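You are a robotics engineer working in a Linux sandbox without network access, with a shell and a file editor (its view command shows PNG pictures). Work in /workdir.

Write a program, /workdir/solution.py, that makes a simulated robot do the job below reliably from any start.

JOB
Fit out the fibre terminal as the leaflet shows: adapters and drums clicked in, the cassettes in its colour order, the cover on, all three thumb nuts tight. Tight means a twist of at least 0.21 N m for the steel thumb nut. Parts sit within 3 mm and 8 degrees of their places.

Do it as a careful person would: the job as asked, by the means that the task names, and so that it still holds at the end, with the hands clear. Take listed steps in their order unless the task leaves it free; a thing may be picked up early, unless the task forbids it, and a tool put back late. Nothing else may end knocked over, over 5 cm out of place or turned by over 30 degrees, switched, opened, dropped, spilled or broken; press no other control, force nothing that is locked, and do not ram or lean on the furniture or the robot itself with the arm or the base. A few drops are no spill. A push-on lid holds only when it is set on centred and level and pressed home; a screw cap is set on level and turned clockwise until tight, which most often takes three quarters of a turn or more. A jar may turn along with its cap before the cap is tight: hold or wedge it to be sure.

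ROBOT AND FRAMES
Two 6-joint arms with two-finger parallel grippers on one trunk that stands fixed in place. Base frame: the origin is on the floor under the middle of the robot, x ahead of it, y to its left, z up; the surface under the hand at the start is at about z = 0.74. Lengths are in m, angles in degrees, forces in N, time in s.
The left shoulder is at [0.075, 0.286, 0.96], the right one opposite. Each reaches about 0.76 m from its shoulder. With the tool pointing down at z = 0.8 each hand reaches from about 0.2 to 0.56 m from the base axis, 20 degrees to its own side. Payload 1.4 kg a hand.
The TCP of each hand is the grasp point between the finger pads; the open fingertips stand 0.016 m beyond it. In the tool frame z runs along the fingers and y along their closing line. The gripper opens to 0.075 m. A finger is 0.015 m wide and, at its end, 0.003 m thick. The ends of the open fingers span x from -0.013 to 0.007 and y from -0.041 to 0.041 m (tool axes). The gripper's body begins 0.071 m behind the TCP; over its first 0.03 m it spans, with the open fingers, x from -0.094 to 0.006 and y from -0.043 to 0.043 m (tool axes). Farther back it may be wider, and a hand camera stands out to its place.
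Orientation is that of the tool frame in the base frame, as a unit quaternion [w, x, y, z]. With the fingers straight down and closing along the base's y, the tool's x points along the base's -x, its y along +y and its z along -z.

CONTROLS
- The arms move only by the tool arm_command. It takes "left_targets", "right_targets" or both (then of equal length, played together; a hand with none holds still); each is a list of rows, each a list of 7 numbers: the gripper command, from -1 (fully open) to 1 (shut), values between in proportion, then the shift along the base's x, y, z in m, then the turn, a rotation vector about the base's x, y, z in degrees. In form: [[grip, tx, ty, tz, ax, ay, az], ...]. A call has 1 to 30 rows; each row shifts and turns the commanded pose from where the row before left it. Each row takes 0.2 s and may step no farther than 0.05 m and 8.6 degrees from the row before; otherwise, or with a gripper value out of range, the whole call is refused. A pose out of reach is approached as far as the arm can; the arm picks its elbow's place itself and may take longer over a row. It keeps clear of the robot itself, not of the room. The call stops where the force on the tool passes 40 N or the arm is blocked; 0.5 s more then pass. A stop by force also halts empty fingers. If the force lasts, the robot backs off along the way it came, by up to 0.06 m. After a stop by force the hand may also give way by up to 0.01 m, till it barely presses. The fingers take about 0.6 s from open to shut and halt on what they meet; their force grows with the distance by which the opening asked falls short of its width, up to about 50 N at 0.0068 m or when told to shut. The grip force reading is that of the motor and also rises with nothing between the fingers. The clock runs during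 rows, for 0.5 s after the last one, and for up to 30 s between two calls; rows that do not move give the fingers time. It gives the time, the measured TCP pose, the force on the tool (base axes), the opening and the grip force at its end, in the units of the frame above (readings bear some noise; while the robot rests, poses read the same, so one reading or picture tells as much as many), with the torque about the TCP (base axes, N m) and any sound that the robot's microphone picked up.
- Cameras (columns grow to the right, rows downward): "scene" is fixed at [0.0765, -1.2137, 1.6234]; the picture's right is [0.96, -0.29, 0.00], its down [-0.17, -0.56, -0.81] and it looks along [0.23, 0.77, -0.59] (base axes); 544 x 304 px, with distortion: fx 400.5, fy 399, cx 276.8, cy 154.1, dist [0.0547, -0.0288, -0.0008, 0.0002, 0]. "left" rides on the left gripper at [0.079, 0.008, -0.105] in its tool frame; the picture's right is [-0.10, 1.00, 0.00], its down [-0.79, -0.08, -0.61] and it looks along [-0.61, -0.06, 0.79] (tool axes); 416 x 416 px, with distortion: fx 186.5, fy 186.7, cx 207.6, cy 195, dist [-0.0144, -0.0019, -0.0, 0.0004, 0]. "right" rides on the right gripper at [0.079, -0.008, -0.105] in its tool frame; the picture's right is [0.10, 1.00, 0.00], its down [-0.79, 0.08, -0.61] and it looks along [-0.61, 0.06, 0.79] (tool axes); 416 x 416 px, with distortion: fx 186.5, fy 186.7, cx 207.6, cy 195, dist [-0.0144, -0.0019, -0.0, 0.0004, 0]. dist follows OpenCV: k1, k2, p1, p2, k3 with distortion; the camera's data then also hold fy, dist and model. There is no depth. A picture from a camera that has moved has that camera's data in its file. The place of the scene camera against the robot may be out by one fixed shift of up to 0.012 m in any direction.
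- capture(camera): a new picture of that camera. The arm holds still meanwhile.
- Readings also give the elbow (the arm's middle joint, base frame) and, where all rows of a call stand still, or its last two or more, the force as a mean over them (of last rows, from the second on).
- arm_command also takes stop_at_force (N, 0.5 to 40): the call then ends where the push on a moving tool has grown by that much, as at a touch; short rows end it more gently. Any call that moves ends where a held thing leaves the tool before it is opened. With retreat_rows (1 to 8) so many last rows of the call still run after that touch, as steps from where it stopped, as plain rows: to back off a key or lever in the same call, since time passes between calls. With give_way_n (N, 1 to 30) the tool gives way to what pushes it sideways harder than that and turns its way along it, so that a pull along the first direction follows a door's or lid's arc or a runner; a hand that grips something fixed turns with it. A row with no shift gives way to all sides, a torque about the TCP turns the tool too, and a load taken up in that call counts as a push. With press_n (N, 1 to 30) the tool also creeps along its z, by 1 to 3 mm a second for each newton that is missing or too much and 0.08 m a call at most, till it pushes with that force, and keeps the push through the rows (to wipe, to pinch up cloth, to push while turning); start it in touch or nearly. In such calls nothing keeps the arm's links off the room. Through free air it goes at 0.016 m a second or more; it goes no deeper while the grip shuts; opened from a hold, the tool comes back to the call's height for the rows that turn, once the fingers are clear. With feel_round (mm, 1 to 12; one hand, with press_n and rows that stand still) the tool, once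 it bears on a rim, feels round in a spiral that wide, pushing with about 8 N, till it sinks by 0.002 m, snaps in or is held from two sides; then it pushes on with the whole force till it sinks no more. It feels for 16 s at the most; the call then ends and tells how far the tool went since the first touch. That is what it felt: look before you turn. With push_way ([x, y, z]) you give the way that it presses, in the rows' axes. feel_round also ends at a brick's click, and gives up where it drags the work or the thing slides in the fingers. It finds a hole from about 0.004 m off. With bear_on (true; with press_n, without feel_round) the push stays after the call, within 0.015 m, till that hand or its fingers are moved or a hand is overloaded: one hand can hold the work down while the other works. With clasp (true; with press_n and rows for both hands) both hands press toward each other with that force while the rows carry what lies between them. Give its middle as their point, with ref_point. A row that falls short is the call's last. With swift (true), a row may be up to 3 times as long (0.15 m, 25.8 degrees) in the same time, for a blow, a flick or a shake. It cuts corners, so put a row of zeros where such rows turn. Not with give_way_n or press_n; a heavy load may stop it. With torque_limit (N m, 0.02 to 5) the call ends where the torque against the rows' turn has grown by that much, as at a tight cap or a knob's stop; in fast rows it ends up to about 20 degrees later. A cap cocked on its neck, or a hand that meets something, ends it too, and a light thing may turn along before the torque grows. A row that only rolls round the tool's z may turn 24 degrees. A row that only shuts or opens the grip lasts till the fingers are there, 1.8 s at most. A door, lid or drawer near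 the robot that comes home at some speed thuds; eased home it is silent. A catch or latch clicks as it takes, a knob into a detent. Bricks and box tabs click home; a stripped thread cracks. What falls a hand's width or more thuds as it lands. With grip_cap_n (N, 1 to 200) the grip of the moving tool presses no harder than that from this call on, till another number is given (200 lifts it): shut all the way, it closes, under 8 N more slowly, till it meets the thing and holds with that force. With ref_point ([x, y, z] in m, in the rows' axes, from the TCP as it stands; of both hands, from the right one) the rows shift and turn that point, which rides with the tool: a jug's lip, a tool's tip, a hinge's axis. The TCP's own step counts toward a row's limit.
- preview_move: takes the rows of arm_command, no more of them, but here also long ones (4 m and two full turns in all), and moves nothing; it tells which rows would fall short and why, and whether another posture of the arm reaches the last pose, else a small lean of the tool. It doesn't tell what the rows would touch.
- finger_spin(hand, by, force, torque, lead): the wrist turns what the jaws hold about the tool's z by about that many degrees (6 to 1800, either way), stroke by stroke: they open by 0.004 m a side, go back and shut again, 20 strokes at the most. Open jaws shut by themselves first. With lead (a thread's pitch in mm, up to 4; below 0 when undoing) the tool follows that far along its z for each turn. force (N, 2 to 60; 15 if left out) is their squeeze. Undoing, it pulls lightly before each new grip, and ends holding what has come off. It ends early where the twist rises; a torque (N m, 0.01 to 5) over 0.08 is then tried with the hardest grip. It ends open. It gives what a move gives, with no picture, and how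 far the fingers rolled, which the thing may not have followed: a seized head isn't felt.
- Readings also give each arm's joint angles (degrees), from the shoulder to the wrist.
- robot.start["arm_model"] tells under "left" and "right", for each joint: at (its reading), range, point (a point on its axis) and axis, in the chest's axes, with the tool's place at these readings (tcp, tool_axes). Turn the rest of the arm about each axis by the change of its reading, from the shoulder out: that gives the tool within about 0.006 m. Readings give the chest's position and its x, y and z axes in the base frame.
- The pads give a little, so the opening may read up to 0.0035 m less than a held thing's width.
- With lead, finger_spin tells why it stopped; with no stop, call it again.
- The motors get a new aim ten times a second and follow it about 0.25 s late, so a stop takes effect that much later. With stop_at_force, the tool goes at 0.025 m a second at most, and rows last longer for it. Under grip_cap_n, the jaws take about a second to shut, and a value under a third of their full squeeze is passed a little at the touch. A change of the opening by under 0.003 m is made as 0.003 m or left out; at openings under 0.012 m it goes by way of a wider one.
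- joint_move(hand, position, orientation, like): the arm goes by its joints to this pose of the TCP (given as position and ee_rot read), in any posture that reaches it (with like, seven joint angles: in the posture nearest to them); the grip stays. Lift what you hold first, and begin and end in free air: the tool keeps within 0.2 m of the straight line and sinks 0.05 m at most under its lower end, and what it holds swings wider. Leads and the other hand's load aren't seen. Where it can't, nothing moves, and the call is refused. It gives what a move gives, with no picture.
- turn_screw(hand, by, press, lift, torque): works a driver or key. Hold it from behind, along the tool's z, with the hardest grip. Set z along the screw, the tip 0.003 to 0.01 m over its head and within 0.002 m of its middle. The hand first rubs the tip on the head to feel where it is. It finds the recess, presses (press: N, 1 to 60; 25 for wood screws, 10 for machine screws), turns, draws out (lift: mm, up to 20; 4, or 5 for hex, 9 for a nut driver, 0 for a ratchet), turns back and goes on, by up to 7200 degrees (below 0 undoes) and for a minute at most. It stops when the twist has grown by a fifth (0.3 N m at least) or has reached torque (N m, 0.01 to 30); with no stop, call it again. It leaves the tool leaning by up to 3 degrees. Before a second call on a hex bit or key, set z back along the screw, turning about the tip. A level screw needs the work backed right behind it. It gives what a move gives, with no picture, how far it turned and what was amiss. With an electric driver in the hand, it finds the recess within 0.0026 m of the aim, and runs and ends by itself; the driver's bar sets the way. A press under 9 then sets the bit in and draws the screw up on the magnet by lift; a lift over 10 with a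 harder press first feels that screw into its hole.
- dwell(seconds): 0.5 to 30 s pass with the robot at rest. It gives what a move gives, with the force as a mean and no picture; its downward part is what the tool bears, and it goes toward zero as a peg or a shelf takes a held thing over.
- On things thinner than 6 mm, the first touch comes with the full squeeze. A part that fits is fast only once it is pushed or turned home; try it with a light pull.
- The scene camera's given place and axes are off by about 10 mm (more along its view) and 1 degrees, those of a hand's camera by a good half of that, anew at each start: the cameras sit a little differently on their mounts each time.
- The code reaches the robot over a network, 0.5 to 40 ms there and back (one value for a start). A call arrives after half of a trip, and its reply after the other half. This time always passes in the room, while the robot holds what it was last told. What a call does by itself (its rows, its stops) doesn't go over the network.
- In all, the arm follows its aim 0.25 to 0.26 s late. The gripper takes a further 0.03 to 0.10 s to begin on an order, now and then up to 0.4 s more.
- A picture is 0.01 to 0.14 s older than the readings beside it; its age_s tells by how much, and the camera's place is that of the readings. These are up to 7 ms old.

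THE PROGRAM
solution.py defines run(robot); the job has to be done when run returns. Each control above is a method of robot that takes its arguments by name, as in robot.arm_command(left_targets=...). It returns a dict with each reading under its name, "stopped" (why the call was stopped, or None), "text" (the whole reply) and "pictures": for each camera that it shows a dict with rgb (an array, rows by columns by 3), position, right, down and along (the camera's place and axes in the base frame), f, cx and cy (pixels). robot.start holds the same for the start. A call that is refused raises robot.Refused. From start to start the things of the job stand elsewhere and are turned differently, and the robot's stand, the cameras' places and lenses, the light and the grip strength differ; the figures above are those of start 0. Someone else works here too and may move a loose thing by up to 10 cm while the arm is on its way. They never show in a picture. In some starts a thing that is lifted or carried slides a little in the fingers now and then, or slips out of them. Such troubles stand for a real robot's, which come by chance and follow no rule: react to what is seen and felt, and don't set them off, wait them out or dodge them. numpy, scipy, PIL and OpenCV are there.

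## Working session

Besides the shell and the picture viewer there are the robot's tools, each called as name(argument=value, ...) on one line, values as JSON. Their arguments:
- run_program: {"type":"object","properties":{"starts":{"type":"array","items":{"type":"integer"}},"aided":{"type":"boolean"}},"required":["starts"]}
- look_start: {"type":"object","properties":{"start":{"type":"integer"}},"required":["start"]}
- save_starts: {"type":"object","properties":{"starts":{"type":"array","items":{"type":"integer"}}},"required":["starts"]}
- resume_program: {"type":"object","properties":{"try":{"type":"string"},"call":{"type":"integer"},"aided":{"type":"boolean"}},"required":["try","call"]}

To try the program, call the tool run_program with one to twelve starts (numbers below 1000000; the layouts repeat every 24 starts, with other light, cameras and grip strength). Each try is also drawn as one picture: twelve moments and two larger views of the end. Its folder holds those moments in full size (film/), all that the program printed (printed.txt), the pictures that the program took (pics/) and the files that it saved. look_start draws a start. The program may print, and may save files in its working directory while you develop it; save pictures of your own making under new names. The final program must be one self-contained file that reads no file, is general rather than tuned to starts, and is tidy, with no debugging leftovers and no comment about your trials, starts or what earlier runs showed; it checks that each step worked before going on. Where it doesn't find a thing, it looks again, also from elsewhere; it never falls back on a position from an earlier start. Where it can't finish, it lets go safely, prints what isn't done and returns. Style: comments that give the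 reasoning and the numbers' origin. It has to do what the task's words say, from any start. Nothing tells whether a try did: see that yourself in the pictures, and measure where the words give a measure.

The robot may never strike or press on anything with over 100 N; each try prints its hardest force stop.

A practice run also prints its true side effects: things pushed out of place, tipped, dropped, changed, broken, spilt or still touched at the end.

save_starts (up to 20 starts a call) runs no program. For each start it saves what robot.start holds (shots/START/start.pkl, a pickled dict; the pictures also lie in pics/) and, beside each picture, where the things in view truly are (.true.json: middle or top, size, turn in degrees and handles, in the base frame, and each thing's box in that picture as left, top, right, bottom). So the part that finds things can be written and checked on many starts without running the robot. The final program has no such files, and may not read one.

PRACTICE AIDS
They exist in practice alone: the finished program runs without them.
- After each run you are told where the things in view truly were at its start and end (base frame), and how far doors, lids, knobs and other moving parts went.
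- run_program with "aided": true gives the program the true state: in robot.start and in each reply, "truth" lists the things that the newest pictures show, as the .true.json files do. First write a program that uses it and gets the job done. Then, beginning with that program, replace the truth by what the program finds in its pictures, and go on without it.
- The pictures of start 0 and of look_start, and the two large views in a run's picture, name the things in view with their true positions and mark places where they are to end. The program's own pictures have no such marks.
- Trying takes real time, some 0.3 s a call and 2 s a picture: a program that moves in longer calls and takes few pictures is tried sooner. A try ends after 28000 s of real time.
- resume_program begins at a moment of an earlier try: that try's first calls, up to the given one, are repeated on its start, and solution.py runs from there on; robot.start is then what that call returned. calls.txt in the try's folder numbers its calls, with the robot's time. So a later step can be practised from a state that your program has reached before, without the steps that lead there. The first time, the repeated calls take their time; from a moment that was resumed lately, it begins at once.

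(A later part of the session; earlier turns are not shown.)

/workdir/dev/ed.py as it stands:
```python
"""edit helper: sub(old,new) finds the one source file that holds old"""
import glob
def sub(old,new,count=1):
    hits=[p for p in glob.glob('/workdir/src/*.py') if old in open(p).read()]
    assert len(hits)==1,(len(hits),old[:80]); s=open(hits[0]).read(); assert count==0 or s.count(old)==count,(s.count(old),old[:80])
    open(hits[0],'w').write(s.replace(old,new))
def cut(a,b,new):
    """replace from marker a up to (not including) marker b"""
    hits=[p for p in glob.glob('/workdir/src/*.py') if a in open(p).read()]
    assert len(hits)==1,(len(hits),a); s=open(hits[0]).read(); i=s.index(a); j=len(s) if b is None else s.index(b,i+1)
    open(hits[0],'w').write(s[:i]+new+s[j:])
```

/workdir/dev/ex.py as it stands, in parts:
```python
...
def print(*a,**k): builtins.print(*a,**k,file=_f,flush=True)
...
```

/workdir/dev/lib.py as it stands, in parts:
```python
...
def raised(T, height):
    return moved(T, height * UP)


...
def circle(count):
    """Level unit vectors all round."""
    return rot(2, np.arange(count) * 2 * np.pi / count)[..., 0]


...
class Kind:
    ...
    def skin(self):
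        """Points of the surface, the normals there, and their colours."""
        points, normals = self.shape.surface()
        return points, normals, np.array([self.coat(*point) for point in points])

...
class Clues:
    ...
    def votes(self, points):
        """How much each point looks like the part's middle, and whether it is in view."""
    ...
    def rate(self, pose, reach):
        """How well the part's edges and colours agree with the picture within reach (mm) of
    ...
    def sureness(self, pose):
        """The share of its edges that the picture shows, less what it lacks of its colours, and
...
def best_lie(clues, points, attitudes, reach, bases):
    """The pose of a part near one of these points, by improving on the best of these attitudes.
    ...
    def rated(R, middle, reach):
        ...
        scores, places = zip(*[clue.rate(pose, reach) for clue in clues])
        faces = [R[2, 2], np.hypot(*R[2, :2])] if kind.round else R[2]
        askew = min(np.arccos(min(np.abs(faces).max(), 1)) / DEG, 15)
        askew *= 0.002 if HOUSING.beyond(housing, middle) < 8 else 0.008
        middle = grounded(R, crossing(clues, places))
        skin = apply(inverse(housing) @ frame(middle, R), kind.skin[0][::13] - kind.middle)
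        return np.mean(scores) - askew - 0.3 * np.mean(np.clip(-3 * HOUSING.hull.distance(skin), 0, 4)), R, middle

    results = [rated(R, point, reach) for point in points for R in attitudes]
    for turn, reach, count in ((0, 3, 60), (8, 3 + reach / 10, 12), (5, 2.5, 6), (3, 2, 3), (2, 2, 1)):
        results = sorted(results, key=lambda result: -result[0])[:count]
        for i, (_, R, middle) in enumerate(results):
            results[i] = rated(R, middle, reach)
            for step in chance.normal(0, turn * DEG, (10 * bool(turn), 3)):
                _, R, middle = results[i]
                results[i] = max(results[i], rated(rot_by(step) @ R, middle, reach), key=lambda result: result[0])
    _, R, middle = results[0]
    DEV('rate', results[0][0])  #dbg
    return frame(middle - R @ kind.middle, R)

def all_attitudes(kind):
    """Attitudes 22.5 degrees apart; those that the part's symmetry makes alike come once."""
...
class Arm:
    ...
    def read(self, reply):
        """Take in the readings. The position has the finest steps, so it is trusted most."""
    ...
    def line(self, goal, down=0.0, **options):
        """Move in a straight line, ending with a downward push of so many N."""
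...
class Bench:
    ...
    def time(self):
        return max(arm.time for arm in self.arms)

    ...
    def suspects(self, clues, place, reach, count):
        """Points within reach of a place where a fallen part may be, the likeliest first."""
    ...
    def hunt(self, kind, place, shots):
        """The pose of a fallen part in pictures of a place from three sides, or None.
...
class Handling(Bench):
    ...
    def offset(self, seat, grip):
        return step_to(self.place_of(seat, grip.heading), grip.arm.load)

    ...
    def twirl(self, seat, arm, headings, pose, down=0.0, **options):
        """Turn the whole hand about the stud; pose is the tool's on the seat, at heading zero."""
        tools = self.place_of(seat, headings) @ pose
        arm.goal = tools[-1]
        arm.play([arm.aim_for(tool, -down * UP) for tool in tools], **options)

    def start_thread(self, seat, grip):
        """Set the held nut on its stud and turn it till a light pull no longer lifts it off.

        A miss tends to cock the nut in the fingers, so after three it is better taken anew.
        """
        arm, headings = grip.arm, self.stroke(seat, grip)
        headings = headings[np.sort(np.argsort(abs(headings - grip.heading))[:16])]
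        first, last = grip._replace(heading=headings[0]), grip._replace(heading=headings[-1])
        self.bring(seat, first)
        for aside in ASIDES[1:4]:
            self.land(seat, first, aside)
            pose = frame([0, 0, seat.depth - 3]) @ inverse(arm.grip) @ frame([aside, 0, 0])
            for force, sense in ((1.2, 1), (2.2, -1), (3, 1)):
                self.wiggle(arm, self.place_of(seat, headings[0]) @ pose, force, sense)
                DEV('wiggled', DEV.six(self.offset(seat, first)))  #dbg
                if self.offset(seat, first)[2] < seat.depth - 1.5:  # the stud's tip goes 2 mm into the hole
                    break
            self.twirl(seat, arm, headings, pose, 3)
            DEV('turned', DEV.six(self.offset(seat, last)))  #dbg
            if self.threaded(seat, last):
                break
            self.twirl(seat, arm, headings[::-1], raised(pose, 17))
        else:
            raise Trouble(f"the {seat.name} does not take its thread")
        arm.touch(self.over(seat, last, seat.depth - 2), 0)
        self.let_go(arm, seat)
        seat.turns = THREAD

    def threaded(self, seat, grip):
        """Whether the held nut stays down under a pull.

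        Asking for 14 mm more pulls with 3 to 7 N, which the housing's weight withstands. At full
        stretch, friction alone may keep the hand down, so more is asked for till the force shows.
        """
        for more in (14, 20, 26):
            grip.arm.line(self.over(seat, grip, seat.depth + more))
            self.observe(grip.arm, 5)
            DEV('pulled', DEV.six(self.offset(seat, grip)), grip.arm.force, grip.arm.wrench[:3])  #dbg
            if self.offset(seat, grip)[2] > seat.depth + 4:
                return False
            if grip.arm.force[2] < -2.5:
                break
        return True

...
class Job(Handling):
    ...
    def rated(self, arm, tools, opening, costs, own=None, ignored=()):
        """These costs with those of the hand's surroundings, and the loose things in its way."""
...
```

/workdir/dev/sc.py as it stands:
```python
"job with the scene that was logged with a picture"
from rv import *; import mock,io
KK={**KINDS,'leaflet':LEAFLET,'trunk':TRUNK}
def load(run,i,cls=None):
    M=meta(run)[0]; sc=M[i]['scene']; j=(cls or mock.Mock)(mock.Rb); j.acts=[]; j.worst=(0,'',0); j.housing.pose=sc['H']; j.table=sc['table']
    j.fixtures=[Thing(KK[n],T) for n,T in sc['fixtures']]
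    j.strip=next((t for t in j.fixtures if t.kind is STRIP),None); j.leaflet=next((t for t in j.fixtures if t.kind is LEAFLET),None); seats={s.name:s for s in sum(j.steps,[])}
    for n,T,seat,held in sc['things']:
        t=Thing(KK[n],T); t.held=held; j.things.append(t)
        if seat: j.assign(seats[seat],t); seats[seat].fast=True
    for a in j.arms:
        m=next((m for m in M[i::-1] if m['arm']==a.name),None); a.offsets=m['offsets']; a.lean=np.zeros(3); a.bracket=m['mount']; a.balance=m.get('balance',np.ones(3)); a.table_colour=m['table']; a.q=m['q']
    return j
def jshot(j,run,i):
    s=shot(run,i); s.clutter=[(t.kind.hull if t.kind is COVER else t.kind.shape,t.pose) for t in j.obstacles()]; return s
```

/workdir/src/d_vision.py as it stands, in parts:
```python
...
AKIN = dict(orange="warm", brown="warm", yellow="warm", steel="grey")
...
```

run_program(starts=[362,363,380], aided=true)

```text
start 362: the program ran to its end; ended at 218 s after 149 calls; force stops 0; side effects: none; picture: runs/031_start362/film.png
truly, at the start (base frame, m): terminal housing middle [0.576, 0.001, 0.777], turned 3.0 degrees; splitter cartridge middle [0.484, 0.17, 0.746], turned 164.0 degrees; blue splice cassette middle [0.418, 0.478, 0.744], turned 24.0 degrees; orange splice cassette middle [0.578, 0.21, 0.744], turned -86.0 degrees; green splice cassette middle [0.706, 0.362, 0.744], turned -101.0 degrees; brown splice cassette middle [0.597, 0.4, 0.744], turned -63.0 degrees; desiccant capsule middle [0.415, -0.462, 0.755], turned 35.0 degrees; cable grommet middle [0.438, -0.326, 0.751], turned -125.0 degrees; cable grommet middle [0.508, -0.447, 0.751], turned 82.0 degrees; cable grommet middle [0.361, -0.212, 0.751], turned -90.0 degrees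; clear cover middle [0.593, -0.269, 0.768], turned -86.0 degrees; single adapter middle [0.395, 0.183, 0.753], turned -90.0 degrees; twin adapter middle [0.467, 0.281, 0.745], turned -80.0 degrees; twin adapter middle [0.395, 0.249, 0.753], turned -87.0 degrees; twin adapter middle [0.395, 0.142, 0.753], turned -90.0 degrees; twin adapter middle [0.388, 0.079, 0.753], turned -109.0 degrees
truly, at the end (base frame, m): terminal housing middle [0.551, 0.008, 0.777], turned 4.0 degrees; splitter cartridge middle [0.484, 0.17, 0.746], turned 164.0 degrees; blue splice cassette middle [0.418, 0.478, 0.744], turned 24.0 degrees; orange splice cassette middle [0.578, 0.21, 0.744], turned -86.0 degrees; green splice cassette middle [0.706, 0.362, 0.744], turned -101.0 degrees; brown splice cassette middle [0.597, 0.4, 0.744], turned -63.0 degrees; desiccant capsule middle [0.415, -0.462, 0.755], turned 35.0 degrees; cable grommet middle [0.438, -0.326, 0.751], turned -125.0 degrees; cable grommet middle [0.508, -0.447, 0.751], turned 82.0 degrees; cable grommet middle [0.361, -0.212, 0.751], turned -90.0 degrees; clear cover middle [0.593, -0.269, 0.768], turned -86.0 degrees; twin adapter middle [0.467, 0.281, 0.745], turned -80.0 degrees; twin adapter middle [0.395, 0.249, 0.753], turned -87.0 degrees; twin adapter middle [0.395, 0.142, 0.753], turned -90.0 degrees; twin adapter middle [0.388, 0.079, 0.753], turned -109.0 degrees; slack drum middle [0.648, 0.215, 0.751], turned 7.0 degrees

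start 363: the program ran to its end; ended at 632 s after 356 calls; force stops 0; side effects: none; picture: runs/031_start363/film.png
truly, at the start (base frame, m): terminal housing middle [0.512, -0.018, 0.777], turned -86.0 degrees; splitter cartridge middle [0.424, 0.214, 0.746], turned 100.0 degrees; blue splice cassette middle [0.704, 0.18, 0.744], turned 94.0 degrees; orange splice cassette middle [0.618, 0.199, 0.744], turned 74.0 degrees; green splice cassette middle [0.517, 0.259, 0.744], turned -89.0 degrees; brown splice cassette middle [0.717, 0.404, 0.744], turned 58.0 degrees; desiccant capsule middle [0.5, -0.503, 0.755], turned -166.0 degrees; cable grommet middle [0.323, -0.388, 0.751], turned 11.0 degrees; cable grommet middle [0.351, -0.502, 0.751], turned -155.0 degrees; cable grommet middle [0.342, -0.34, 0.751], turned -130.0 degrees; clear cover middle [0.498, -0.307, 0.768], turned -89.0 degrees; single adapter middle [0.345, 0.133, 0.753], turned -90.0 degrees; twin adapter middle [0.337, 0.275, 0.749], turned -66.0 degrees; twin adapter middle [0.344, 0.185, 0.753], turned -100.0 degrees; twin adapter middle [0.345, 0.092, 0.753], turned -90.0 degrees; twin adapter middle [0.345, 0.041, 0.753], turned -90.0 degrees
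truly, at the end (base frame, m): terminal housing middle [0.512, -0.018, 0.777], turned -86.0 degrees; splitter cartridge middle [0.424, 0.214, 0.746], turned 100.0 degrees; blue splice cassette middle [0.704, 0.18, 0.744], turned 94.0 degrees; orange splice cassette middle [0.618, 0.199, 0.744], turned 74.0 degrees; green splice cassette middle [0.517, 0.259, 0.744], turned -89.0 degrees; desiccant capsule middle [0.5, -0.503, 0.755], turned -166.0 degrees; cable grommet middle [0.323, -0.388, 0.751], turned 11.0 degrees; cable grommet middle [0.351, -0.502, 0.751], turned -155.0 degrees; cable grommet middle [0.342, -0.34, 0.751], turned -130.0 degrees; clear cover middle [0.498, -0.307, 0.768], turned -89.0 degrees; single adapter middle [0.345, 0.133, 0.753], turned -90.0 degrees; twin adapter middle [0.337, 0.275, 0.749], turned -66.0 degrees; twin adapter middle [0.344, 0.185, 0.753], turned -100.0 degrees; twin adapter middle [0.345, 0.092, 0.753], turned -90.0 degrees; twin adapter middle [0.345, 0.041, 0.753], turned -90.0 degrees; slack drum middle [0.477, 0.393, 0.751], turned 152.0 degrees

start 380: the program ran to its end; ended at 417 s after 250 calls; force stops 0; side effects: none; picture: runs/031_start380/film.png
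truly, at the start (base frame, m): terminal housing middle [0.493, -0.041, 0.777], turned -100.0 degrees; splitter cartridge middle [0.388, 0.214, 0.746], turned -95.0 degrees; blue splice cassette middle [0.28, 0.341, 0.744], turned 97.0 degrees; orange splice cassette middle [0.43, 0.469, 0.744], turned 36.0 degrees; green splice cassette middle [0.501, 0.177, 0.744], turned 35.0 degrees; brown splice cassette middle [0.731, 0.32, 0.744], turned 86.0 degrees; desiccant capsule middle [0.286, -0.127, 0.755], turned 94.0 degrees; cable grommet middle [0.258, -0.314, 0.751], turned 58.0 degrees; cable grommet middle [0.314, -0.029, 0.751], turned 136.0 degrees; cable grommet middle [0.39, -0.222, 0.751], turned 120.0 degrees; clear cover middle [0.554, -0.394, 0.768], turned 94.0 degrees; single adapter middle [0.297, 0.139, 0.753], turned -93.0 degrees; twin adapter middle [0.29, 0.246, 0.753], turned -91.0 degrees; twin adapter middle [0.3, 0.192, 0.753], turned -89.0 degrees; twin adapter middle [0.295, 0.092, 0.753], turned -90.0 degrees; twin adapter middle [0.295, 0.026, 0.753], turned -92.0 degrees
truly, at the end (base frame, m): terminal housing middle [0.493, -0.041, 0.777], turned -100.0 degrees; splitter cartridge middle [0.388, 0.214, 0.746], turned -95.0 degrees; blue splice cassette middle [0.28, 0.341, 0.744], turned 97.0 degrees; orange splice cassette middle [0.43, 0.469, 0.744], turned 36.0 degrees; green splice cassette middle [0.501, 0.177, 0.744], turned 35.0 degrees; brown splice cassette middle [0.731, 0.32, 0.744], turned 86.0 degrees; desiccant capsule middle [0.286, -0.127, 0.755], turned 94.0 degrees; cable grommet middle [0.258, -0.314, 0.751], turned 58.0 degrees; cable grommet middle [0.314, -0.029, 0.751], turned 136.0 degrees; cable grommet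 middle [0.379, -0.301, 0.751], turned -156.0 degrees; clear cover middle [0.554, -0.394, 0.768], turned 94.0 degrees; single adapter middle [0.297, 0.139, 0.753], turned -93.0 degrees; twin adapter middle [0.29, 0.246, 0.753], turned -91.0 degrees; twin adapter middle [0.3, 0.192, 0.753], turned -89.0 degrees; twin adapter middle [0.295, 0.026, 0.753], turned -92.0 degrees; slack drum middle [0.593, 0.275, 0.751], turned -39.0 degrees
```

```bash
cd /workdir/dev; for n in 362 363 380; do echo == $n; ./lg 031_start$n 120 900 "DROP|RESULT|TROUBLE|CRASH|Error|PLAN|pulled|wiggled|landed| lie |took|suspect|HEARD" | head -48; done
```

```text
== 362
[155s c104 p29] took thumb nut error -2.25 26.6 [1.8 0 1 0 -0.3 0]
[169s c119 p32] landed [0.5 -1.5 7.7 -0.3 0.1 0] depth 7.5
[172s c120 p32] wiggled [2.2 0.1 7.2 0 0.3 0.2]
[176s c121 p32] wiggled [3.9 -1.8 7.4 -0.1 -0.7 0]
[179s c122 p32] wiggled [-2.2 4.8 -8.7 1.2 1.4 0.2]
[184s c126 p33] pulled [13.1 11 9.4 -1.3 1.8 -1.3] [0.5 -0.5 -2.5] [3.3 -0.5 3.1]
[186s c129 p34] pulled [1 0.3 23 -0.3 1 -0.3] [2.3 -2 0] [-8.9 5.1 -0.5]
[196s c137 p35] landed [-0.3 -0.6 6.9 -0.1 0.2 0.2] depth 7.5
[199s c138 p35] wiggled [-0.3 -0.4 7 -0.1 0.2 0.2]
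[202s c139 p35] wiggled [-1 -1.3 6.9 -0.1 0.2 0.2]
[205s c140 p35] wiggled [0.6 -2.1 7 -0.1 -0.1 0.1]
[211s c145 p36] pulled [-0.7 0 7.1 0.5 0.5 0.3] [-2 1.9 -3.2] [7.8 -4.8 3.4]
== 363
[171s c103 p29] took thumb nut error -0.0 26.2 [-0.1 0 0.3 0 -0.2 0]
[177s c107 p30] DROP thumb nut 537.07 -379.17 72.0
[180s c110 p30] TROUBLE the thumb nut has left the fingers
[198s c120 p33] suspect [565.1 -411.5 38] 0.62
[198s c120 p33] suspect [565.1 -355.5 38] 0.62
[198s c120 p33] suspect [569.1 -387.5 38] 0.6
[198s c120 p33] suspect [409.1 -419.5 38] 0.59
[198s c120 p33] suspect [541.1 -411.5 38] 0.59
[198s c120 p33] suspect [501.1 -383.5 38] 0.58
[198s c120 p33] suspect [509.1 -415.5 38] 0.58
[198s c120 p33] suspect [549.1 -379.5 52] 0.58
[198s c120 p33] suspect [501.1 -327.5 38] 0.56
[198s c120 p33] suspect [545.1 -303.5 38] 0.56
[198s c120 p33] suspect [493.1 -351.5 38] 0.56
[198s c120 p33] suspect [413.1 -379.5 38] 0.56
[198s c120 p33] suspect [549.1 -339.5 38] 0.55
[198s c120 p33] suspect [521.1 -391.5 52] 0.55
[198s c120 p33] lie thumb nut [510 -416 168 47 82] [0.49, 0.45, 0.34]
[253s c157 p45] suspect [394 -211.5 38] 0.68
[253s c157 p45] suspect [394 -263.5 38] 0.65
[253s c157 p45] suspect [550 -223.5 38] 0.65
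[253s c157 p45] suspect [394 -415.5 38] 0.65
[272s c168 p48] suspect [394 -247.5 38] 0.61
[272s c168 p48] suspect [442 -199.5 38] 0.61
[272s c168 p48] suspect [394 -199.5 38] 0.59
[272s c168 p48] suspect [394 -223.5 38] 0.59
[272s c168 p48] suspect [534 -235.5 38] 0.59
[272s c168 p48] suspect [510 -231.5 38] 0.58
[272s c168 p48] suspect [454 -263.5 38] 0.58
[272s c168 p48] suspect [418 -199.5 38] 0.57
[272s c168 p48] suspect [406 -267.5 38] 0.57
[272s c168 p48] suspect [466 -195.5 38] 0.57
[272s c168 p48] suspect [422 -307.5 38] 0.57
[272s c168 p48] suspect [442 -223.5 38] 0.56
[272s c168 p48] suspect [446 -351.5 52] 0.56
[272s c168 p48] suspect [406 -351.5 38] 0.56
[272s c168 p48] lie thumb nut [446 -192 -66 48 92] [0.45, 0.43, 0.46]
[295s c177 p51] suspect [390 -215.5 38] 0.63
[295s c177 p51] suspect [450 -307.5 38] 0.61
[295s c177 p51] suspect [398 -359.5 38] 0.61
[295s c177 p51] suspect [402 -403.5 38] 0.6
[295s c177 p51] suspect [446 -203.5 38] 0.59
[295s c177 p51] suspect [526 -311.5 38] 0.59
[295s c177 p51] suspect [402 -235.5 38] 0.58
[295s c177 p51] suspect [454 -331.5 38] 0.58
[295s c177 p51] suspect [402 -195.5 38] 0.58
[295s c177 p51] suspect [410 -379.5 38] 0.58
[295s c177 p51] suspect [486 -243.5 52] 0.58
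== 380
[162s c103 p29] took grommet error -1.13 14.1 [0.8 0 1 0 -0.4 0]
[170s c107 p30] DROP grommet 491.97 -357.59 74.37
[172s c110 p30] TROUBLE the grommet has left the fingers
[187s c120 p33] suspect [494.3 -353.7 38] 0.68
[187s c120 p33] suspect [490.3 -377.7 38] 0.39
[187s c120 p33] suspect [362.3 -421.7 8] 0.39
[187s c120 p33] lie grommet [491 -356 -108 34 1] [1.13, 0.94, 1.1]
[187s c120 p33] PLAN stage grommet right 12 [491 -356 -108 34 0] -> [383 -300 -68 0 0] 1.68
[216s c130 p35] took grommet error 0 28.1 [-0.4 0 -1.9 0 2 0]
[240s c150 p40] suspect [377.6 -308.1 8] 0.68
[240s c150 p40] suspect [389.6 -160.1 16] 0.55
[240s c150 p40] suspect [465.6 -168.1 8] 0.5
[240s c150 p40] lie grommet [383 -304 24 0 1] [0.97, 1.11, 1.11]
[240s c150 p40] RESULT grommet True 3 67
[271s c164 p42] took thumb nut error -1.02 26.5 [-0.9 0 0.2 0 -0.1 0]
[278s c168 p43] DROP thumb nut 498.26 -404.88 72.11
[281s c171 p43] TROUBLE the thumb nut has left the fingers
[297s c181 p46] suspect [464.5 -356 38] 0.6
[297s c181 p46] suspect [628.5 -444 38] 0.59
[297s c181 p46] suspect [612.5 -344 38] 0.59
[297s c181 p46] suspect [460.5 -320 38] 0.59
[297s c181 p46] suspect [476.5 -480 38] 0.59
[297s c181 p46] suspect [508.5 -372 38] 0.59
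[297s c181 p46] suspect [508.5 -484 38] 0.58
[297s c181 p46] suspect [496.5 -420 38] 0.58
[297s c181 p46] suspect [488.5 -360 38] 0.58
[297s c181 p46] suspect [472.5 -452 38] 0.58
[297s c181 p46] suspect [492.5 -500 38] 0.58
[297s c181 p46] suspect [508.5 -532 8] 0.57
[297s c181 p46] suspect [612.5 -420 38] 0.57
[297s c181 p46] suspect [492.5 -464 52] 0.56
[297s c181 p46] lie thumb nut [498 -408 -177 53 179] [0.56, 0.63, 0.67]
[297s c181 p46] PLAN stage thumb nut right 46 [498 -408 -177 38 0] -> [383 -450 90 0 0] 17.32
[326s c195 p48] took thumb nut error -2.2 26.5 [20.9 0 5.5 0 -81 0]
[354s c215 p53] suspect [373.8 -448.6 16] 0.69
[354s c215 p53] suspect [461.8 -480.6 52] 0.64
[354s c215 p53] suspect [465.8 -456.6 38] 0.61
[354s c215 p53] suspect [481.8 -488.6 38] 0.59
[354s c215 p53] suspect [489.8 -400.6 38] 0.58
[354s c215 p53] suspect [477.8 -380.6 52] 0.57
[354s c215 p53] suspect [513.8 -400.6 38] 0.56
[354s c215 p53] suspect [493.8 -440.6 38] 0.56
[354s c215 p53] suspect [517.8 -440.6 38] 0.55
[354s c215 p53] suspect [469.8 -508.6 38] 0.55
[354s c215 p53] suspect [481.8 -420.6 52] 0.55
[354s c215 p53] suspect [457.8 -308.6 38] 0.54
[354s c215 p53] suspect [481.8 -536.6 8] 0.54
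[354s c215 p53] suspect [493.8 -508.6 38] 0.54
```

```bash
cd /workdir/dev; ./lg 031_start362 0 150 "PLAN|TROUBLE|slid"; ./lg 031_start380 354 900 "DROP|RESULT|TROUBLE|CRASH|Error|PLAN| lie |took"; ./lg 031_start363 290 900 "DROP|RESULT|TROUBLE|CRASH|Error|PLAN| lie |took"; export OMP_NUM_THREADS=1; python rv.py 031_start363 31 32 33 k=1 n=3 raw=1; grep -n "AKIN\b" ../src/d_vision.py | head; sed -n '/^def colour_masks/,/^class Shot/p' ../src/d_vision.py | head -70; python - <<'E'
import re,glob,numpy as np
R=[]
for f in sorted(glob.glob('/workdir/runs/0[23]*/log.txt')):
    for m in re.finditer(r'pulled \[([^\]]*)\] \[([^\]]*)\]',open(f).read()):
        v=np.array(m.group(1).split(),float); F=np.array(m.group(2).split(),float); R.append([np.hypot(*v[:2]),v[2],F[2]])
R=np.array(R); A=R[R[:,1]<11.6]; print(len(R),len(A)); print(np.sort(A[:,0]).round(1)[-25:]); print(A[A[:,0]>2.5])
E
```

```text
[117s c89 p27] PLAN fit stack nut left 16 0.84 3.94
[354s c215 p53] lie thumb nut [374 -456 -157 15 94] [0.64, 0.85, 0.72]
[354s c215 p53] PLAN stage thumb nut right 24 [374 -448 -157 13 0] -> [358 -475 -150 0 0] 9.94
[379s c229 p55] took thumb nut error -1.0 26.0 [10 0 -6.1 0 -52 0]
[404s c249 p60] lie thumb nut [349 -477 60 1 1] [0.87, 0.89, 0.87]
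[404s c249 p60] RESULT thumb nut True 4 123
[295s c177 p51] lie thumb nut [394 -355 -3 48 90] [0.51, 0.4, 0.42]
[322s c186 p54] lie thumb nut [560 -204 -112 50 90] [0.6, 0.61, 0.54]
[322s c186 p54] PLAN stage thumb nut right 12 [568 -202 -112 48 0] -> [413 -500 15 0 0] 13.63
[351s c202 p56] TROUBLE the thumb nut was not gripped properly
[370s c211 p59] lie thumb nut [545 -251 102 48 91] [0.52, 0.4, 0.53]
[370s c211 p59] PLAN stage thumb nut right 12 [553 -252 102 46 0] -> [363 -575 0 0 0] 13.5
[385s c214 p60] TROUBLE the thumb nut is not where it was
[400s c223 p63] lie thumb nut [564 -250 51 50 87] [0.41, 0.66, 0.6]
[400s c223 p63] PLAN stage thumb nut right 12 [571 -250 51 49 0] -> [413 -550 0 0 0] 13.17
[426s c237 p65] TROUBLE the thumb nut was not gripped properly
[446s c246 p68] lie thumb nut [565 -236 70 49 89] [0.33, 0.72, 0.44]
[446s c246 p68] PLAN stage thumb nut right 12 [571 -231 70 48 0] -> [413 -525 0 0 0] 13.72
[476s c262 p70] TROUBLE the thumb nut was not gripped properly
[492s c272 p73] lie thumb nut [466 -192 -157 48 92] [0.48, 0.4, 0.37]
[566s c320 p88] lie thumb nut [516 -351 168 49 179] [0.36, 0.32, 0.41]
[590s c330 p91] lie thumb nut [559 -354 3 38 2] [0.58, 0.51, 0.38]
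[590s c330 p91] PLAN stage thumb nut right 12 [559 -354 3 38 0] -> [388 -575 0 0 0] 1.93
[619s c344 p93] took thumb nut error -2.28 26.5 [0.8 0 -2.3 0 -5 0]
[630s c355 p95] RESULT thumb nut False 6 450
11:AKIN = dict(orange="warm", brown="warm", yellow="warm", steel="grey")
304:        return np.array([shot.colours[AKIN.get(colour, colour) if akin else colour][v, u] & seen, seen])
366:        names, self.coats = np.unique([AKIN.get(colour, colour) for colour in colours], return_inverse=True)
376:            fresh[np.isin(names, [AKIN.get(colour, colour) for colour in set(thing.kind.skin[2])])] &= outline == 0
209 139
[ 2.   2.   2.   2.1  2.1  2.2  2.3  2.3  2.3  2.4  2.5  2.6  2.8  2.8
  2.8  2.9  3.   3.3  4.2  4.3  4.5  6.1 17.1 17.2 25.4]
[[ 2.60768096  6.7        -6.2       ]
 [ 2.80713377  6.2        -6.3       ]
 [ 4.49110231 11.5        -1.7       ]
 [ 4.24264069 10.7        -2.4       ]
 [ 2.96141858  8.         -6.2       ]
 [ 2.90688837  4.4        -5.7       ]
 [ 2.80178515  6.9        -5.2       ]
 [ 2.53179778  4.3        -6.3       ]
 [25.42439773  1.7         1.9       ]
 [ 4.34165867 10.3        -0.9       ]
 [17.24673882 11.4        -1.1       ]
 [ 2.76586334  6.3        -4.7       ]
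 [ 3.32415403  5.5        -7.2       ]
 [ 6.06712452  8.9        -0.2       ]
 [17.10584695  9.4        -2.5       ]]
```

View /workdir/v/a.png

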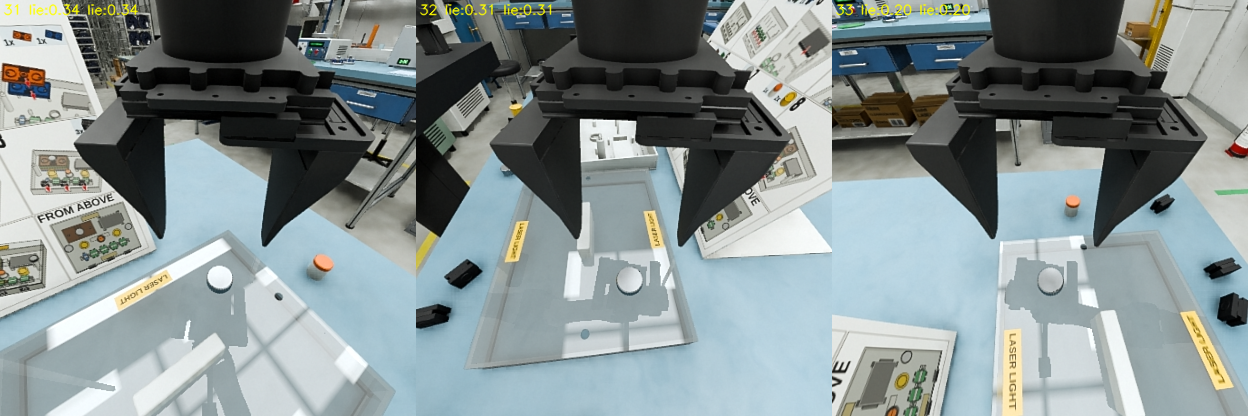

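```bash
cd /workdir/dev; cat > /tmp/e.py <<'E'
from ed import *
sub("""            fresh[np.isin(names, [AKIN.get(colour, colour) for colour in set(thing.kind.skin[2])])] &= outline == 0
""","""            colours = {*thing.kind.skin[2], *(("light", "yellow") if thing.kind is COVER else ())}
            fresh[np.isin(names, [AKIN.get(colour, colour) for colour in colours])] &= outline == 0
""")
sub("""            if self.offset(seat, grip)[2] > seat.depth + 4:
                return False
""","""            x, y, z = self.offset(seat, grip)[:3]
            if z > seat.depth + 4 or np.hypot(x, y) > 5:
                return False
""")
sub("""            self.twirl(seat, arm, headings, pose, 3)
            DEV('turned', DEV.six(self.offset(seat, last)))  #dbg
""","""            if self.offset(seat, first)[2] < 1.5:  # it has slid off the stud
                arm.line(raised(arm.goal, 12))
                continue
            self.twirl(seat, arm, headings, pose, 3)
            DEV('turned', DEV.six(self.offset(seat, last)))  #dbg
""")
E
PYTHONPATH=.:$PYTHONPATH python /tmp/e.py; ../build; sed -n 1,40p ../src/d_vision.py; cat > /tmp/t.py <<'E'
from sc import *; import re,rv,time
for run,ids,place in (('031_start363',(31,32,33),(537,-379,0)),('031_start380',(44,45,46),(498,-405,0)),('031_start363',(46,47,48),(394,-211,0)),('031_start363',(52,53,54),(550,-223,0)),('031_start363',(89,90,91),(550,-350,0))):
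    j=load(run,ids[0],Job); DEV.f=io.StringIO(); shots=[jshot(j,run,i) for i in ids]; t=time.time()
    p=j.hunt(NUT,np.array(place,float),shots); L=DEV.f.getvalue().splitlines()
    print(run,ids,[l.split('suspect')[1] for l in L if 'suspect' in l][:4],[l for l in L if ' lie' in l],time.time()-t)
E
export OMP_NUM_THREADS=1; PYTHONPATH=.:$PYTHONPATH python /tmp/t.py; grep -h -B3 "pulled" ../runs/030*/log.txt | grep -c turned;  grep -h -E "turned \[" ../runs/0[23]*/log.txt | sed -E 's/.*\[ *(.*)\]/\1/' | awk '{printf "%s ", $3}' | tr ' ' '\n' | sort -n | head -30 | tr '\n' ' '
```

```text
# ---------------------------------------------------------------- pictures

# Spreads (mm, radians) of what is known about a pose before a picture is fitted.
UNKNOWN = np.array([50, 50, 50, 0.3, 0.3, 0.3])
STANDING = np.array([50, 50, 1.0, 0.004, 0.004, 1.0])
LEANING = np.array([50, 50, 1.0, 0.15, 0.15, 1.0])
TABLE_COLOUR = np.array([160.0, 183, 190])  # in white light
# What will do to know a part again from close by, where the hand shades it and steel mirrors the hand.
AKIN = dict(orange="warm", brown="warm", yellow="warm", steel="grey")


class Shot:
    """One picture of a hand camera, with the state of its arm and the known things that hide the table."""

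    def __init__(self, picture, arm, clutter=()):
        self.clutter = clutter
        self.rgb = np.ascontiguousarray(picture["rgb"])
        self.size = np.array(self.rgb.shape[1::-1])
        self.focal = np.array([picture["f"], picture["fy"]])
        self.centre = np.array([picture["cx"], picture["cy"]])
        self.lens = np.array(picture["dist"], float)
        self.arm, self.q, self.opening = arm, arm.q.copy(), arm.opening
        self.refresh()

    def refresh(self):
        """Work out the camera's place anew, from what is now known about the arm."""
        self.tool = self.arm.true_pose(self.q)
        self.pose = self.tool @ self.arm.mount
        self._fingers = self._grain = self._image = self._colours = None

    @property
    def reddened(self):
        """Whether the camera's cast makes the red run over even on the table."""
        return self.arm.balance[0] < 0.65

    @property
    def image(self):
        if self._image is None:
031_start363 (31, 32, 33) [' [ 649. -299.   16.] 0.28', ' [ 505. -383.   38.] 0.24', ' [ 561. -355.   38.] 0.24', ' [ 489. -423.   38.] 0.24'] ['[0s c0 p-1] lie thumb nut [ 514 -388 -143   50   80] [0.09, 0.4, 0.4]'] 11.59247875213623
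031_start380 (44, 45, 46) [' [ 510. -369.   38.] 0.26', ' [ 494. -417.   38.] 0.23', ' [ 486. -365.   38.] 0.22', ' [ 610. -345.   38.] 0.21'] ['[0s c0 p-1] lie thumb nut [ 498 -406    4   34    1] [0.82, 0.84, 0.84]'] 11.384069204330444
031_start363 (46, 47, 48) [' [ 262. -251.   16.] 0.32', ' [ 262. -291.   16.] 0.31', ' [ 262. -335.   16.] 0.31', ' [ 262. -135.   16.] 0.29'] ['[0s c0 p-1] lie thumb nut [ 455 -265   96   52   90] [0.31, 0.22, 0.24]'] 11.420480728149414
031_start363 (52, 53, 54) [' [ 618. -267.    8.] 0.38', ' [ 606. -315.   16.] 0.38', ' [ 614. -291.    8.] 0.34', ' [ 506. -243.   38.] 0.31'] ['[0s c0 p-1] lie thumb nut [ 505 -239    0   52   90] [0.27, 0.25, 0.4]'] 12.252291917800903
031_start363 (89, 90, 91) [' [ 638. -282.    8.] 0.29', ' [ 522. -358.   38.] 0.28', ' [ 518. -382.   38.] 0.26', ' [ 454. -262.   38.] 0.25'] ['[0s c0 p-1] lie thumb nut [ 539 -383 -140   50   90] [0.57, 0.33, 0.68]'] 12.74621844291687
21
-9.1 -4.7 -2.2 -1.2 0.5 2.9 3. 3. 3. 3.1 3.1 3.2 3.4 3.5 3.5 3.6 3.6 3.7 3.7 3.7 3.8 3.9 3.9 4. 4. 4.1 4.1 4.2 4.2 4.2 
```

```bash
cd /workdir/dev; cat > /tmp/t.py <<'E'
from sc import *; import re,rv,time
for run,ids,place in (('031_start363',(31,32,33),(561,-355,38)),('031_start363',(89,90,91),(559,-354,38))):
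    j=load(run,ids[0],Job); DEV.f=io.StringIO(); shots=[jshot(j,run,i) for i in ids]; t=time.time()
    print([DEV.xyw(b.pose) for b in j.bases])
    clues=j.clues(shots,NUT)
    for pts in ([np.array(place,float)],[np.array([514,-388,45.])],[np.array([539,-383,45.])]):
        DEV.f=io.StringIO(); p=best_lie(clues,pts,all_attitudes(NUT),6,j.bases); print(DEV.f.getvalue().split('rate')[1].strip(),DEV.xyw(p),[round(float(c.sureness(p)),2) for c in clues],[(round(c.rate(p,6)[0],2),c.rate(p,6)[1]) for c in clues])
E
export OMP_NUM_THREADS=1; PYTHONPATH=.:$PYTHONPATH python /tmp/t.py; ls h2* drops.pkl; cat h2 h2.py 2>/dev/null | head -60
```

```text
[array([502, -20, -86,   0,   0]), array([ 483, -309,  -89,    0,    0])]
0.45 [ 562 -360  -59   52   91] [0.21, 0.23, 0.17] [(np.float64(0.53), array([ 553.1, -361.3,   51.4])), (np.float64(0.48), array([ 553.6, -354.7,   53.6])), (np.float64(0.38), array([ 560.7, -359.4,   51.9]))]
0.58 [ 514 -388  141   51   83] [0.1, 0.34, 0.34] [(np.float64(0.47), array([ 509.4, -390.8,   54.1])), (np.float64(0.76), array([ 506. , -387.4,   51.8])), (np.float64(0.69), array([ 503.8, -388. ,   52.5]))]
0.9 [ 534 -380   86   34    1] [0.8, 0.84, 0.72] [(np.float64(0.92), array([ 533.2, -380.7,   41.8])), (np.float64(0.86), array([ 534. , -380.7,   41.2])), (np.float64(0.84), array([ 534.7, -379.3,   41.3]))]
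[array([502, -20, -86,   0,   0]), array([ 489, -309,  -88,    0,    0])]
0.5 [ 551 -353  158   48   90] [0.4, 0.21, 0.03] [(np.float64(0.56), array([ 543.7, -348.5,   46.6])), (np.float64(0.61), array([ 543.2, -349.8,   46.9])), (np.float64(0.34), array([ 548.4, -346.5,   47.5]))]
0.5 [ 514 -395  164   48   90] [0.28, 0.14, 0.29] [(np.float64(0.47), array([ 517.4, -385.3,   47. ])), (np.float64(0.72), array([ 518.5, -391.3,   50. ])), (np.float64(0.55), array([ 514.5, -386.4,   46.3]))]
0.76 [ 531 -376  103   36    0] [0.79, 0.84, 0.85] [(np.float64(0.9), array([ 532. , -375.2,   43.9])), (np.float64(0.93), array([ 532.4, -376.4,   44.9])), (np.float64(0.38), array([ 531.2, -375. ,   43.1]))]
drops.pkl
h2
#!/bin/bash
export OMP_NUM_THREADS=1; python t52.py a $1 > o1.txt 2>&1 & python t52.py b $2 > o2.txt 2>&1; wait; cat o1.txt o2.txt; python t53.py
```

```bash
cd /workdir/dev; cat t52.py t53.py | head -50; cat > /tmp/t.py <<'E'
from sc import *; import re,rv,time
for run,ids,place in (('031_start363',(31,32,33),(537,-379,0)),('031_start363',(89,90,91),(550,-350,0))):
    j=load(run,ids[0],Job); DEV.f=io.StringIO(); shots=[jshot(j,run,i) for i in ids]; t=time.time()
    clues=j.clues(shots,NUT); P=j.suspects(clues,np.array(place,float),140,40); d=np.linalg.norm(np.array(P)[:,:2]-[533,-379],axis=1); print(d.round())
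    pts=np.array([[533,-379,38.]]); print([c.votes(pts) for c in clues]); print(DEV.f.getvalue().splitlines()[13])
    im=np.hstack([np.clip(c.hint*255,0,255).astype(np.uint8) for c in clues])
    if ids[0]==31: cv2.imwrite('/workdir/v/a.png',im)
E
export OMP_NUM_THREADS=1; PYTHONPATH=.:$PYTHONPATH python /tmp/t.py
```

```text
"hunt on the drop data set"
from sc import *; import time
DEV.f=io.StringIO(); D=pickle.load(open('drops.pkl','rb')); ims=[]; out={}
for n in [int(a) for a in sys.argv[2:]]:
    d=D[n]; t0=time.time(); j=load(d['run'],d['i'],Job); k=KK[d['kind']]; S=[jshot(j,d['run'],d['i']+i) for i in range(3)]
    M=meta(d['run'])[0][d['i']]; H=next((t for t in M['truth'] if 'housing' in t['name']),None)
    c=None if d['c'] is None else d['c']+(M['scene']['H'][:3,3]-np.multiply(H['centre'],1e3))*[1,1,0]
    C=j.clues(S,k); P=j.suspects(C,d['place'],150,14 if k.round else 3)
    if not P: print(n,k.name,'no suspects'); continue
    rank=-1 if c is None else next((i for i,p in enumerate(P) if np.hypot(*(p-c)[:2])<k.radius),-2)
    if c is None: R=[j.lie_at(C,P)]
    else: R=[j.lie_at(C,P)]
    T,sc=max(R,key=lambda r:r[1]); m=apply(T,k.middle); out[n]=(sc,T)
    print(n,k.name[:9],'rank',rank,np.round([r[1] for r in R],2).tolist(),f'tilt {np.degrees(np.arccos(T[2,2])):.0f}/{d["tilt"]}',m[2].round() if c is None else (m-c).round(),DEV.f.getvalue().split('rate')[-1][:5],f'{time.time()-t0:.0f}s',flush=True)
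    row=[]
    for s in S[:2]:
        w=int(4.5*k.radius*186/np.linalg.norm(m-s.pose[:3,3])); uv=s.pixels(m); z=130/w
        im=cv2.resize(cv2.getRectSubPix(s.rgb,(w,w),tuple(map(float,uv))),(130,130),interpolation=cv2.INTER_CUBIC)
        if s is S[0]:
            for p in (s.pixels(apply(T,s.visible(k.shape,T)[0]))-uv)*z+65: cv2.circle(im,tuple((p*8).astype(int)),3,(255,0,0),-1,cv2.LINE_AA,3)
        row.append(im[::-1,::-1])
    im=np.hstack(row).copy(); cv2.putText(im,f"{n} t{np.degrees(np.arccos(T[2,2])):.0f} {sc:.2f}",(2,12),0,.45,(255,0,255),1,cv2.LINE_AA); ims.append(im)
pickle.dump((ims,out),open(f'/tmp/h{sys.argv[1]}.pkl','wb'))
import pickle,numpy as np,cv2
ims=sum((pickle.load(open(f'/tmp/h{i}.pkl','rb'))[0] for i in 'ab'),[]); ims+=[0*ims[0]]*(-len(ims)%6)
cv2.imwrite('/workdir/v/a.png',np.vstack([np.hstack(ims[i:i+6]) for i in range(0,len(ims),6)])[...,::-1])
[141.  28.  37.  62. 166.  45.  13. 129.  39.  58.  37.  14.  17.  61.  33.  78. 122.  41. 129.  41. 139.  88. 150.  61.  88. 113.  52. 120.  60. 108.  68. 125.  83.  77.]
[(array([0.3], dtype=float32), array([ True])), (array([0.2], dtype=float32), array([ True])), (array([0.2], dtype=float32), array([ True]))]
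[0s c0 p-1] suspect [ 477. -355.   38.] 0.18
[143.  24.  15. 141. 178.  47. 135.  13. 134. 109. 170.  71.  16. 206.  34.  85. 181. 155. 102.  31. 141. 150.  92. 135.  85. 120.  81. 142.  59. 176.  67.  47. 111.  66.  33. 181. 114.
 162.  67. 158.]
[(array([0.3], dtype=float32), array([ True])), (array([0.2], dtype=float32), array([ True])), (array([0.], dtype=float32), array([False]))]
[0s c0 p-1] suspect [ 538. -394.   38.] 0.21
```

```bash
cd /workdir/dev; cat > /tmp/e.py <<'E'
from ed import *
sub("""    results = [rated(R, point, reach) for point in points for R in attitudes]
""","""    results = [rated(R, point, reach) for point in points for R in attitudes]
    if kind.round:  # its rim may stand out more than its middle, so the first attitude is tried all round too
        results += [rated(attitudes[0], point + 2 * reach * way, reach) for point in points for way in circle(6)]
""")
E
PYTHONPATH=.:$PYTHONPATH python /tmp/e.py; ../build; cat > /tmp/t.py <<'E'
from sc import *; import re,rv,time
for run,ids,place in (('031_start363',(31,32,33),(537,-379,0)),('031_start380',(44,45,46),(498,-405,0)),('031_start363',(46,47,48),(394,-211,0)),('031_start363',(52,53,54),(550,-223,0)),('031_start363',(89,90,91),(550,-350,0)),('031_start380',(51,52,53),(383,-450,0))):
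    j=load(run,ids[0],Job); DEV.f=io.StringIO(); shots=[jshot(j,run,i) for i in ids]; t=time.time()
    p=j.hunt(NUT,np.array(place,float),shots); L=DEV.f.getvalue().splitlines()
    print(run,ids,[l for l in L if ' lie' in l],time.time()-t)
# table-wide search with the nut on the cover
j=load('031_start363',34,Job); DEV.f=io.StringIO(); shots=[jshot(j,'031_start363',i) for i in range(34,46)]
print(j.suspects(j.clues(shots,NUT),np.r_[np.mean(j.table,0),0],640,8)); print([l.split(']')[-1] for l in DEV.f.getvalue().splitlines() if 'suspect' in l])
E
export OMP_NUM_THREADS=1; PYTHONPATH=.:$PYTHONPATH python /tmp/t.py; ./lg 031_start363 590 640 | head -30
```

```text
031_start363 (31, 32, 33) ['[0s c0 p-1] lie thumb nut [ 534 -380    0   34    0] [0.8, 0.87, 0.81]'] 11.925630331039429
031_start380 (44, 45, 46) ['[0s c0 p-1] lie thumb nut [ 498 -405  -14   34    1] [0.81, 0.74, 0.82]'] 11.223700523376465
031_start363 (46, 47, 48) ['[0s c0 p-1] lie thumb nut [ 455 -265   96   52   90] [0.31, 0.22, 0.24]'] 12.026739835739136
031_start363 (52, 53, 54) ['[0s c0 p-1] lie thumb nut [ 509 -107  -10    6    3] [0.1, 0.09, -0.35]'] 12.031601905822754
031_start363 (89, 90, 91) ['[0s c0 p-1] lie thumb nut [ 532 -376    2   35    1] [0.79, 0.82, 0.79]'] 11.737014532089233
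031_start380 (51, 52, 53) ['[0s c0 p-1] lie thumb nut [ 374 -455 -127   15   95] [0.61, 0.83, 0.72]'] 12.198918104171753
[array([522. , 580.5,  16. ]), array([458. , 580.5,  16. ]), array([610. , 580.5,  16. ]), array([550. , 580.5,  16. ]), array([366. , 580.5,  16. ]), array([494. , 580.5,  16. ]), array([574. , 580.5,  16. ]), array([674. , 580.5,  16. ])]
[' 0.64', ' 0.63', ' 0.63', ' 0.63', ' 0.62', ' 0.62', ' 0.61', ' 0.61']
[590s c330 p91] housing [-0.5 -4.8 -0.2 -0.1 0.1 0.3] 0.85
[590s c330 p91] suspect [422 -299.5 38] 0.6
[590s c330 p91] suspect [558 -351.5 38] 0.59
[590s c330 p91] suspect [514 -343.5 38] 0.59
[590s c330 p91] suspect [458 -391.5 38] 0.58
[590s c330 p91] suspect [394 -267.5 38] 0.58
[590s c330 p91] suspect [406 -247.5 38] 0.58
[590s c330 p91] suspect [426 -323.5 38] 0.58
[590s c330 p91] suspect [518 -247.5 38] 0.57
[590s c330 p91] suspect [454 -263.5 38] 0.57
[590s c330 p91] suspect [522 -279.5 38] 0.57
[590s c330 p91] suspect [466 -443.5 8] 0.57
[590s c330 p91] suspect [554 -231.5 38] 0.57
[590s c330 p91] suspect [454 -367.5 52] 0.57
[590s c330 p91] suspect [382 -251.5 8] 0.56
[590s c330 p91] rate 0.27
[590s c330 p91] lie thumb nut [559 -354 3 38 2] [0.58, 0.51, 0.38]
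[590s c330 p91] PLAN stage thumb nut right 12 [559 -354 3 38 0] -> [388 -575 0 0 0] 1.93
[607s c333 p92] rate 0.41
[607s c333 p92] refind thumb nut [-28.8 -23.3 -3 0 0 0] 0.97
[612s c337 p93] rate 0.33
[612s c337 p93] refind thumb nut [-1.2 -2 -0.2 0 0 0] 1.09
[619s c344 p93] took thumb nut error -2.28 26.5 [0.8 0 -2.3 0 -5 0]
[620s c345 p93] lifted thumb nut 27.11
[630s c355 p95] RESULT thumb nut False 6 450
[632s c356 p95] cpu 179.84 wall 895.66
```

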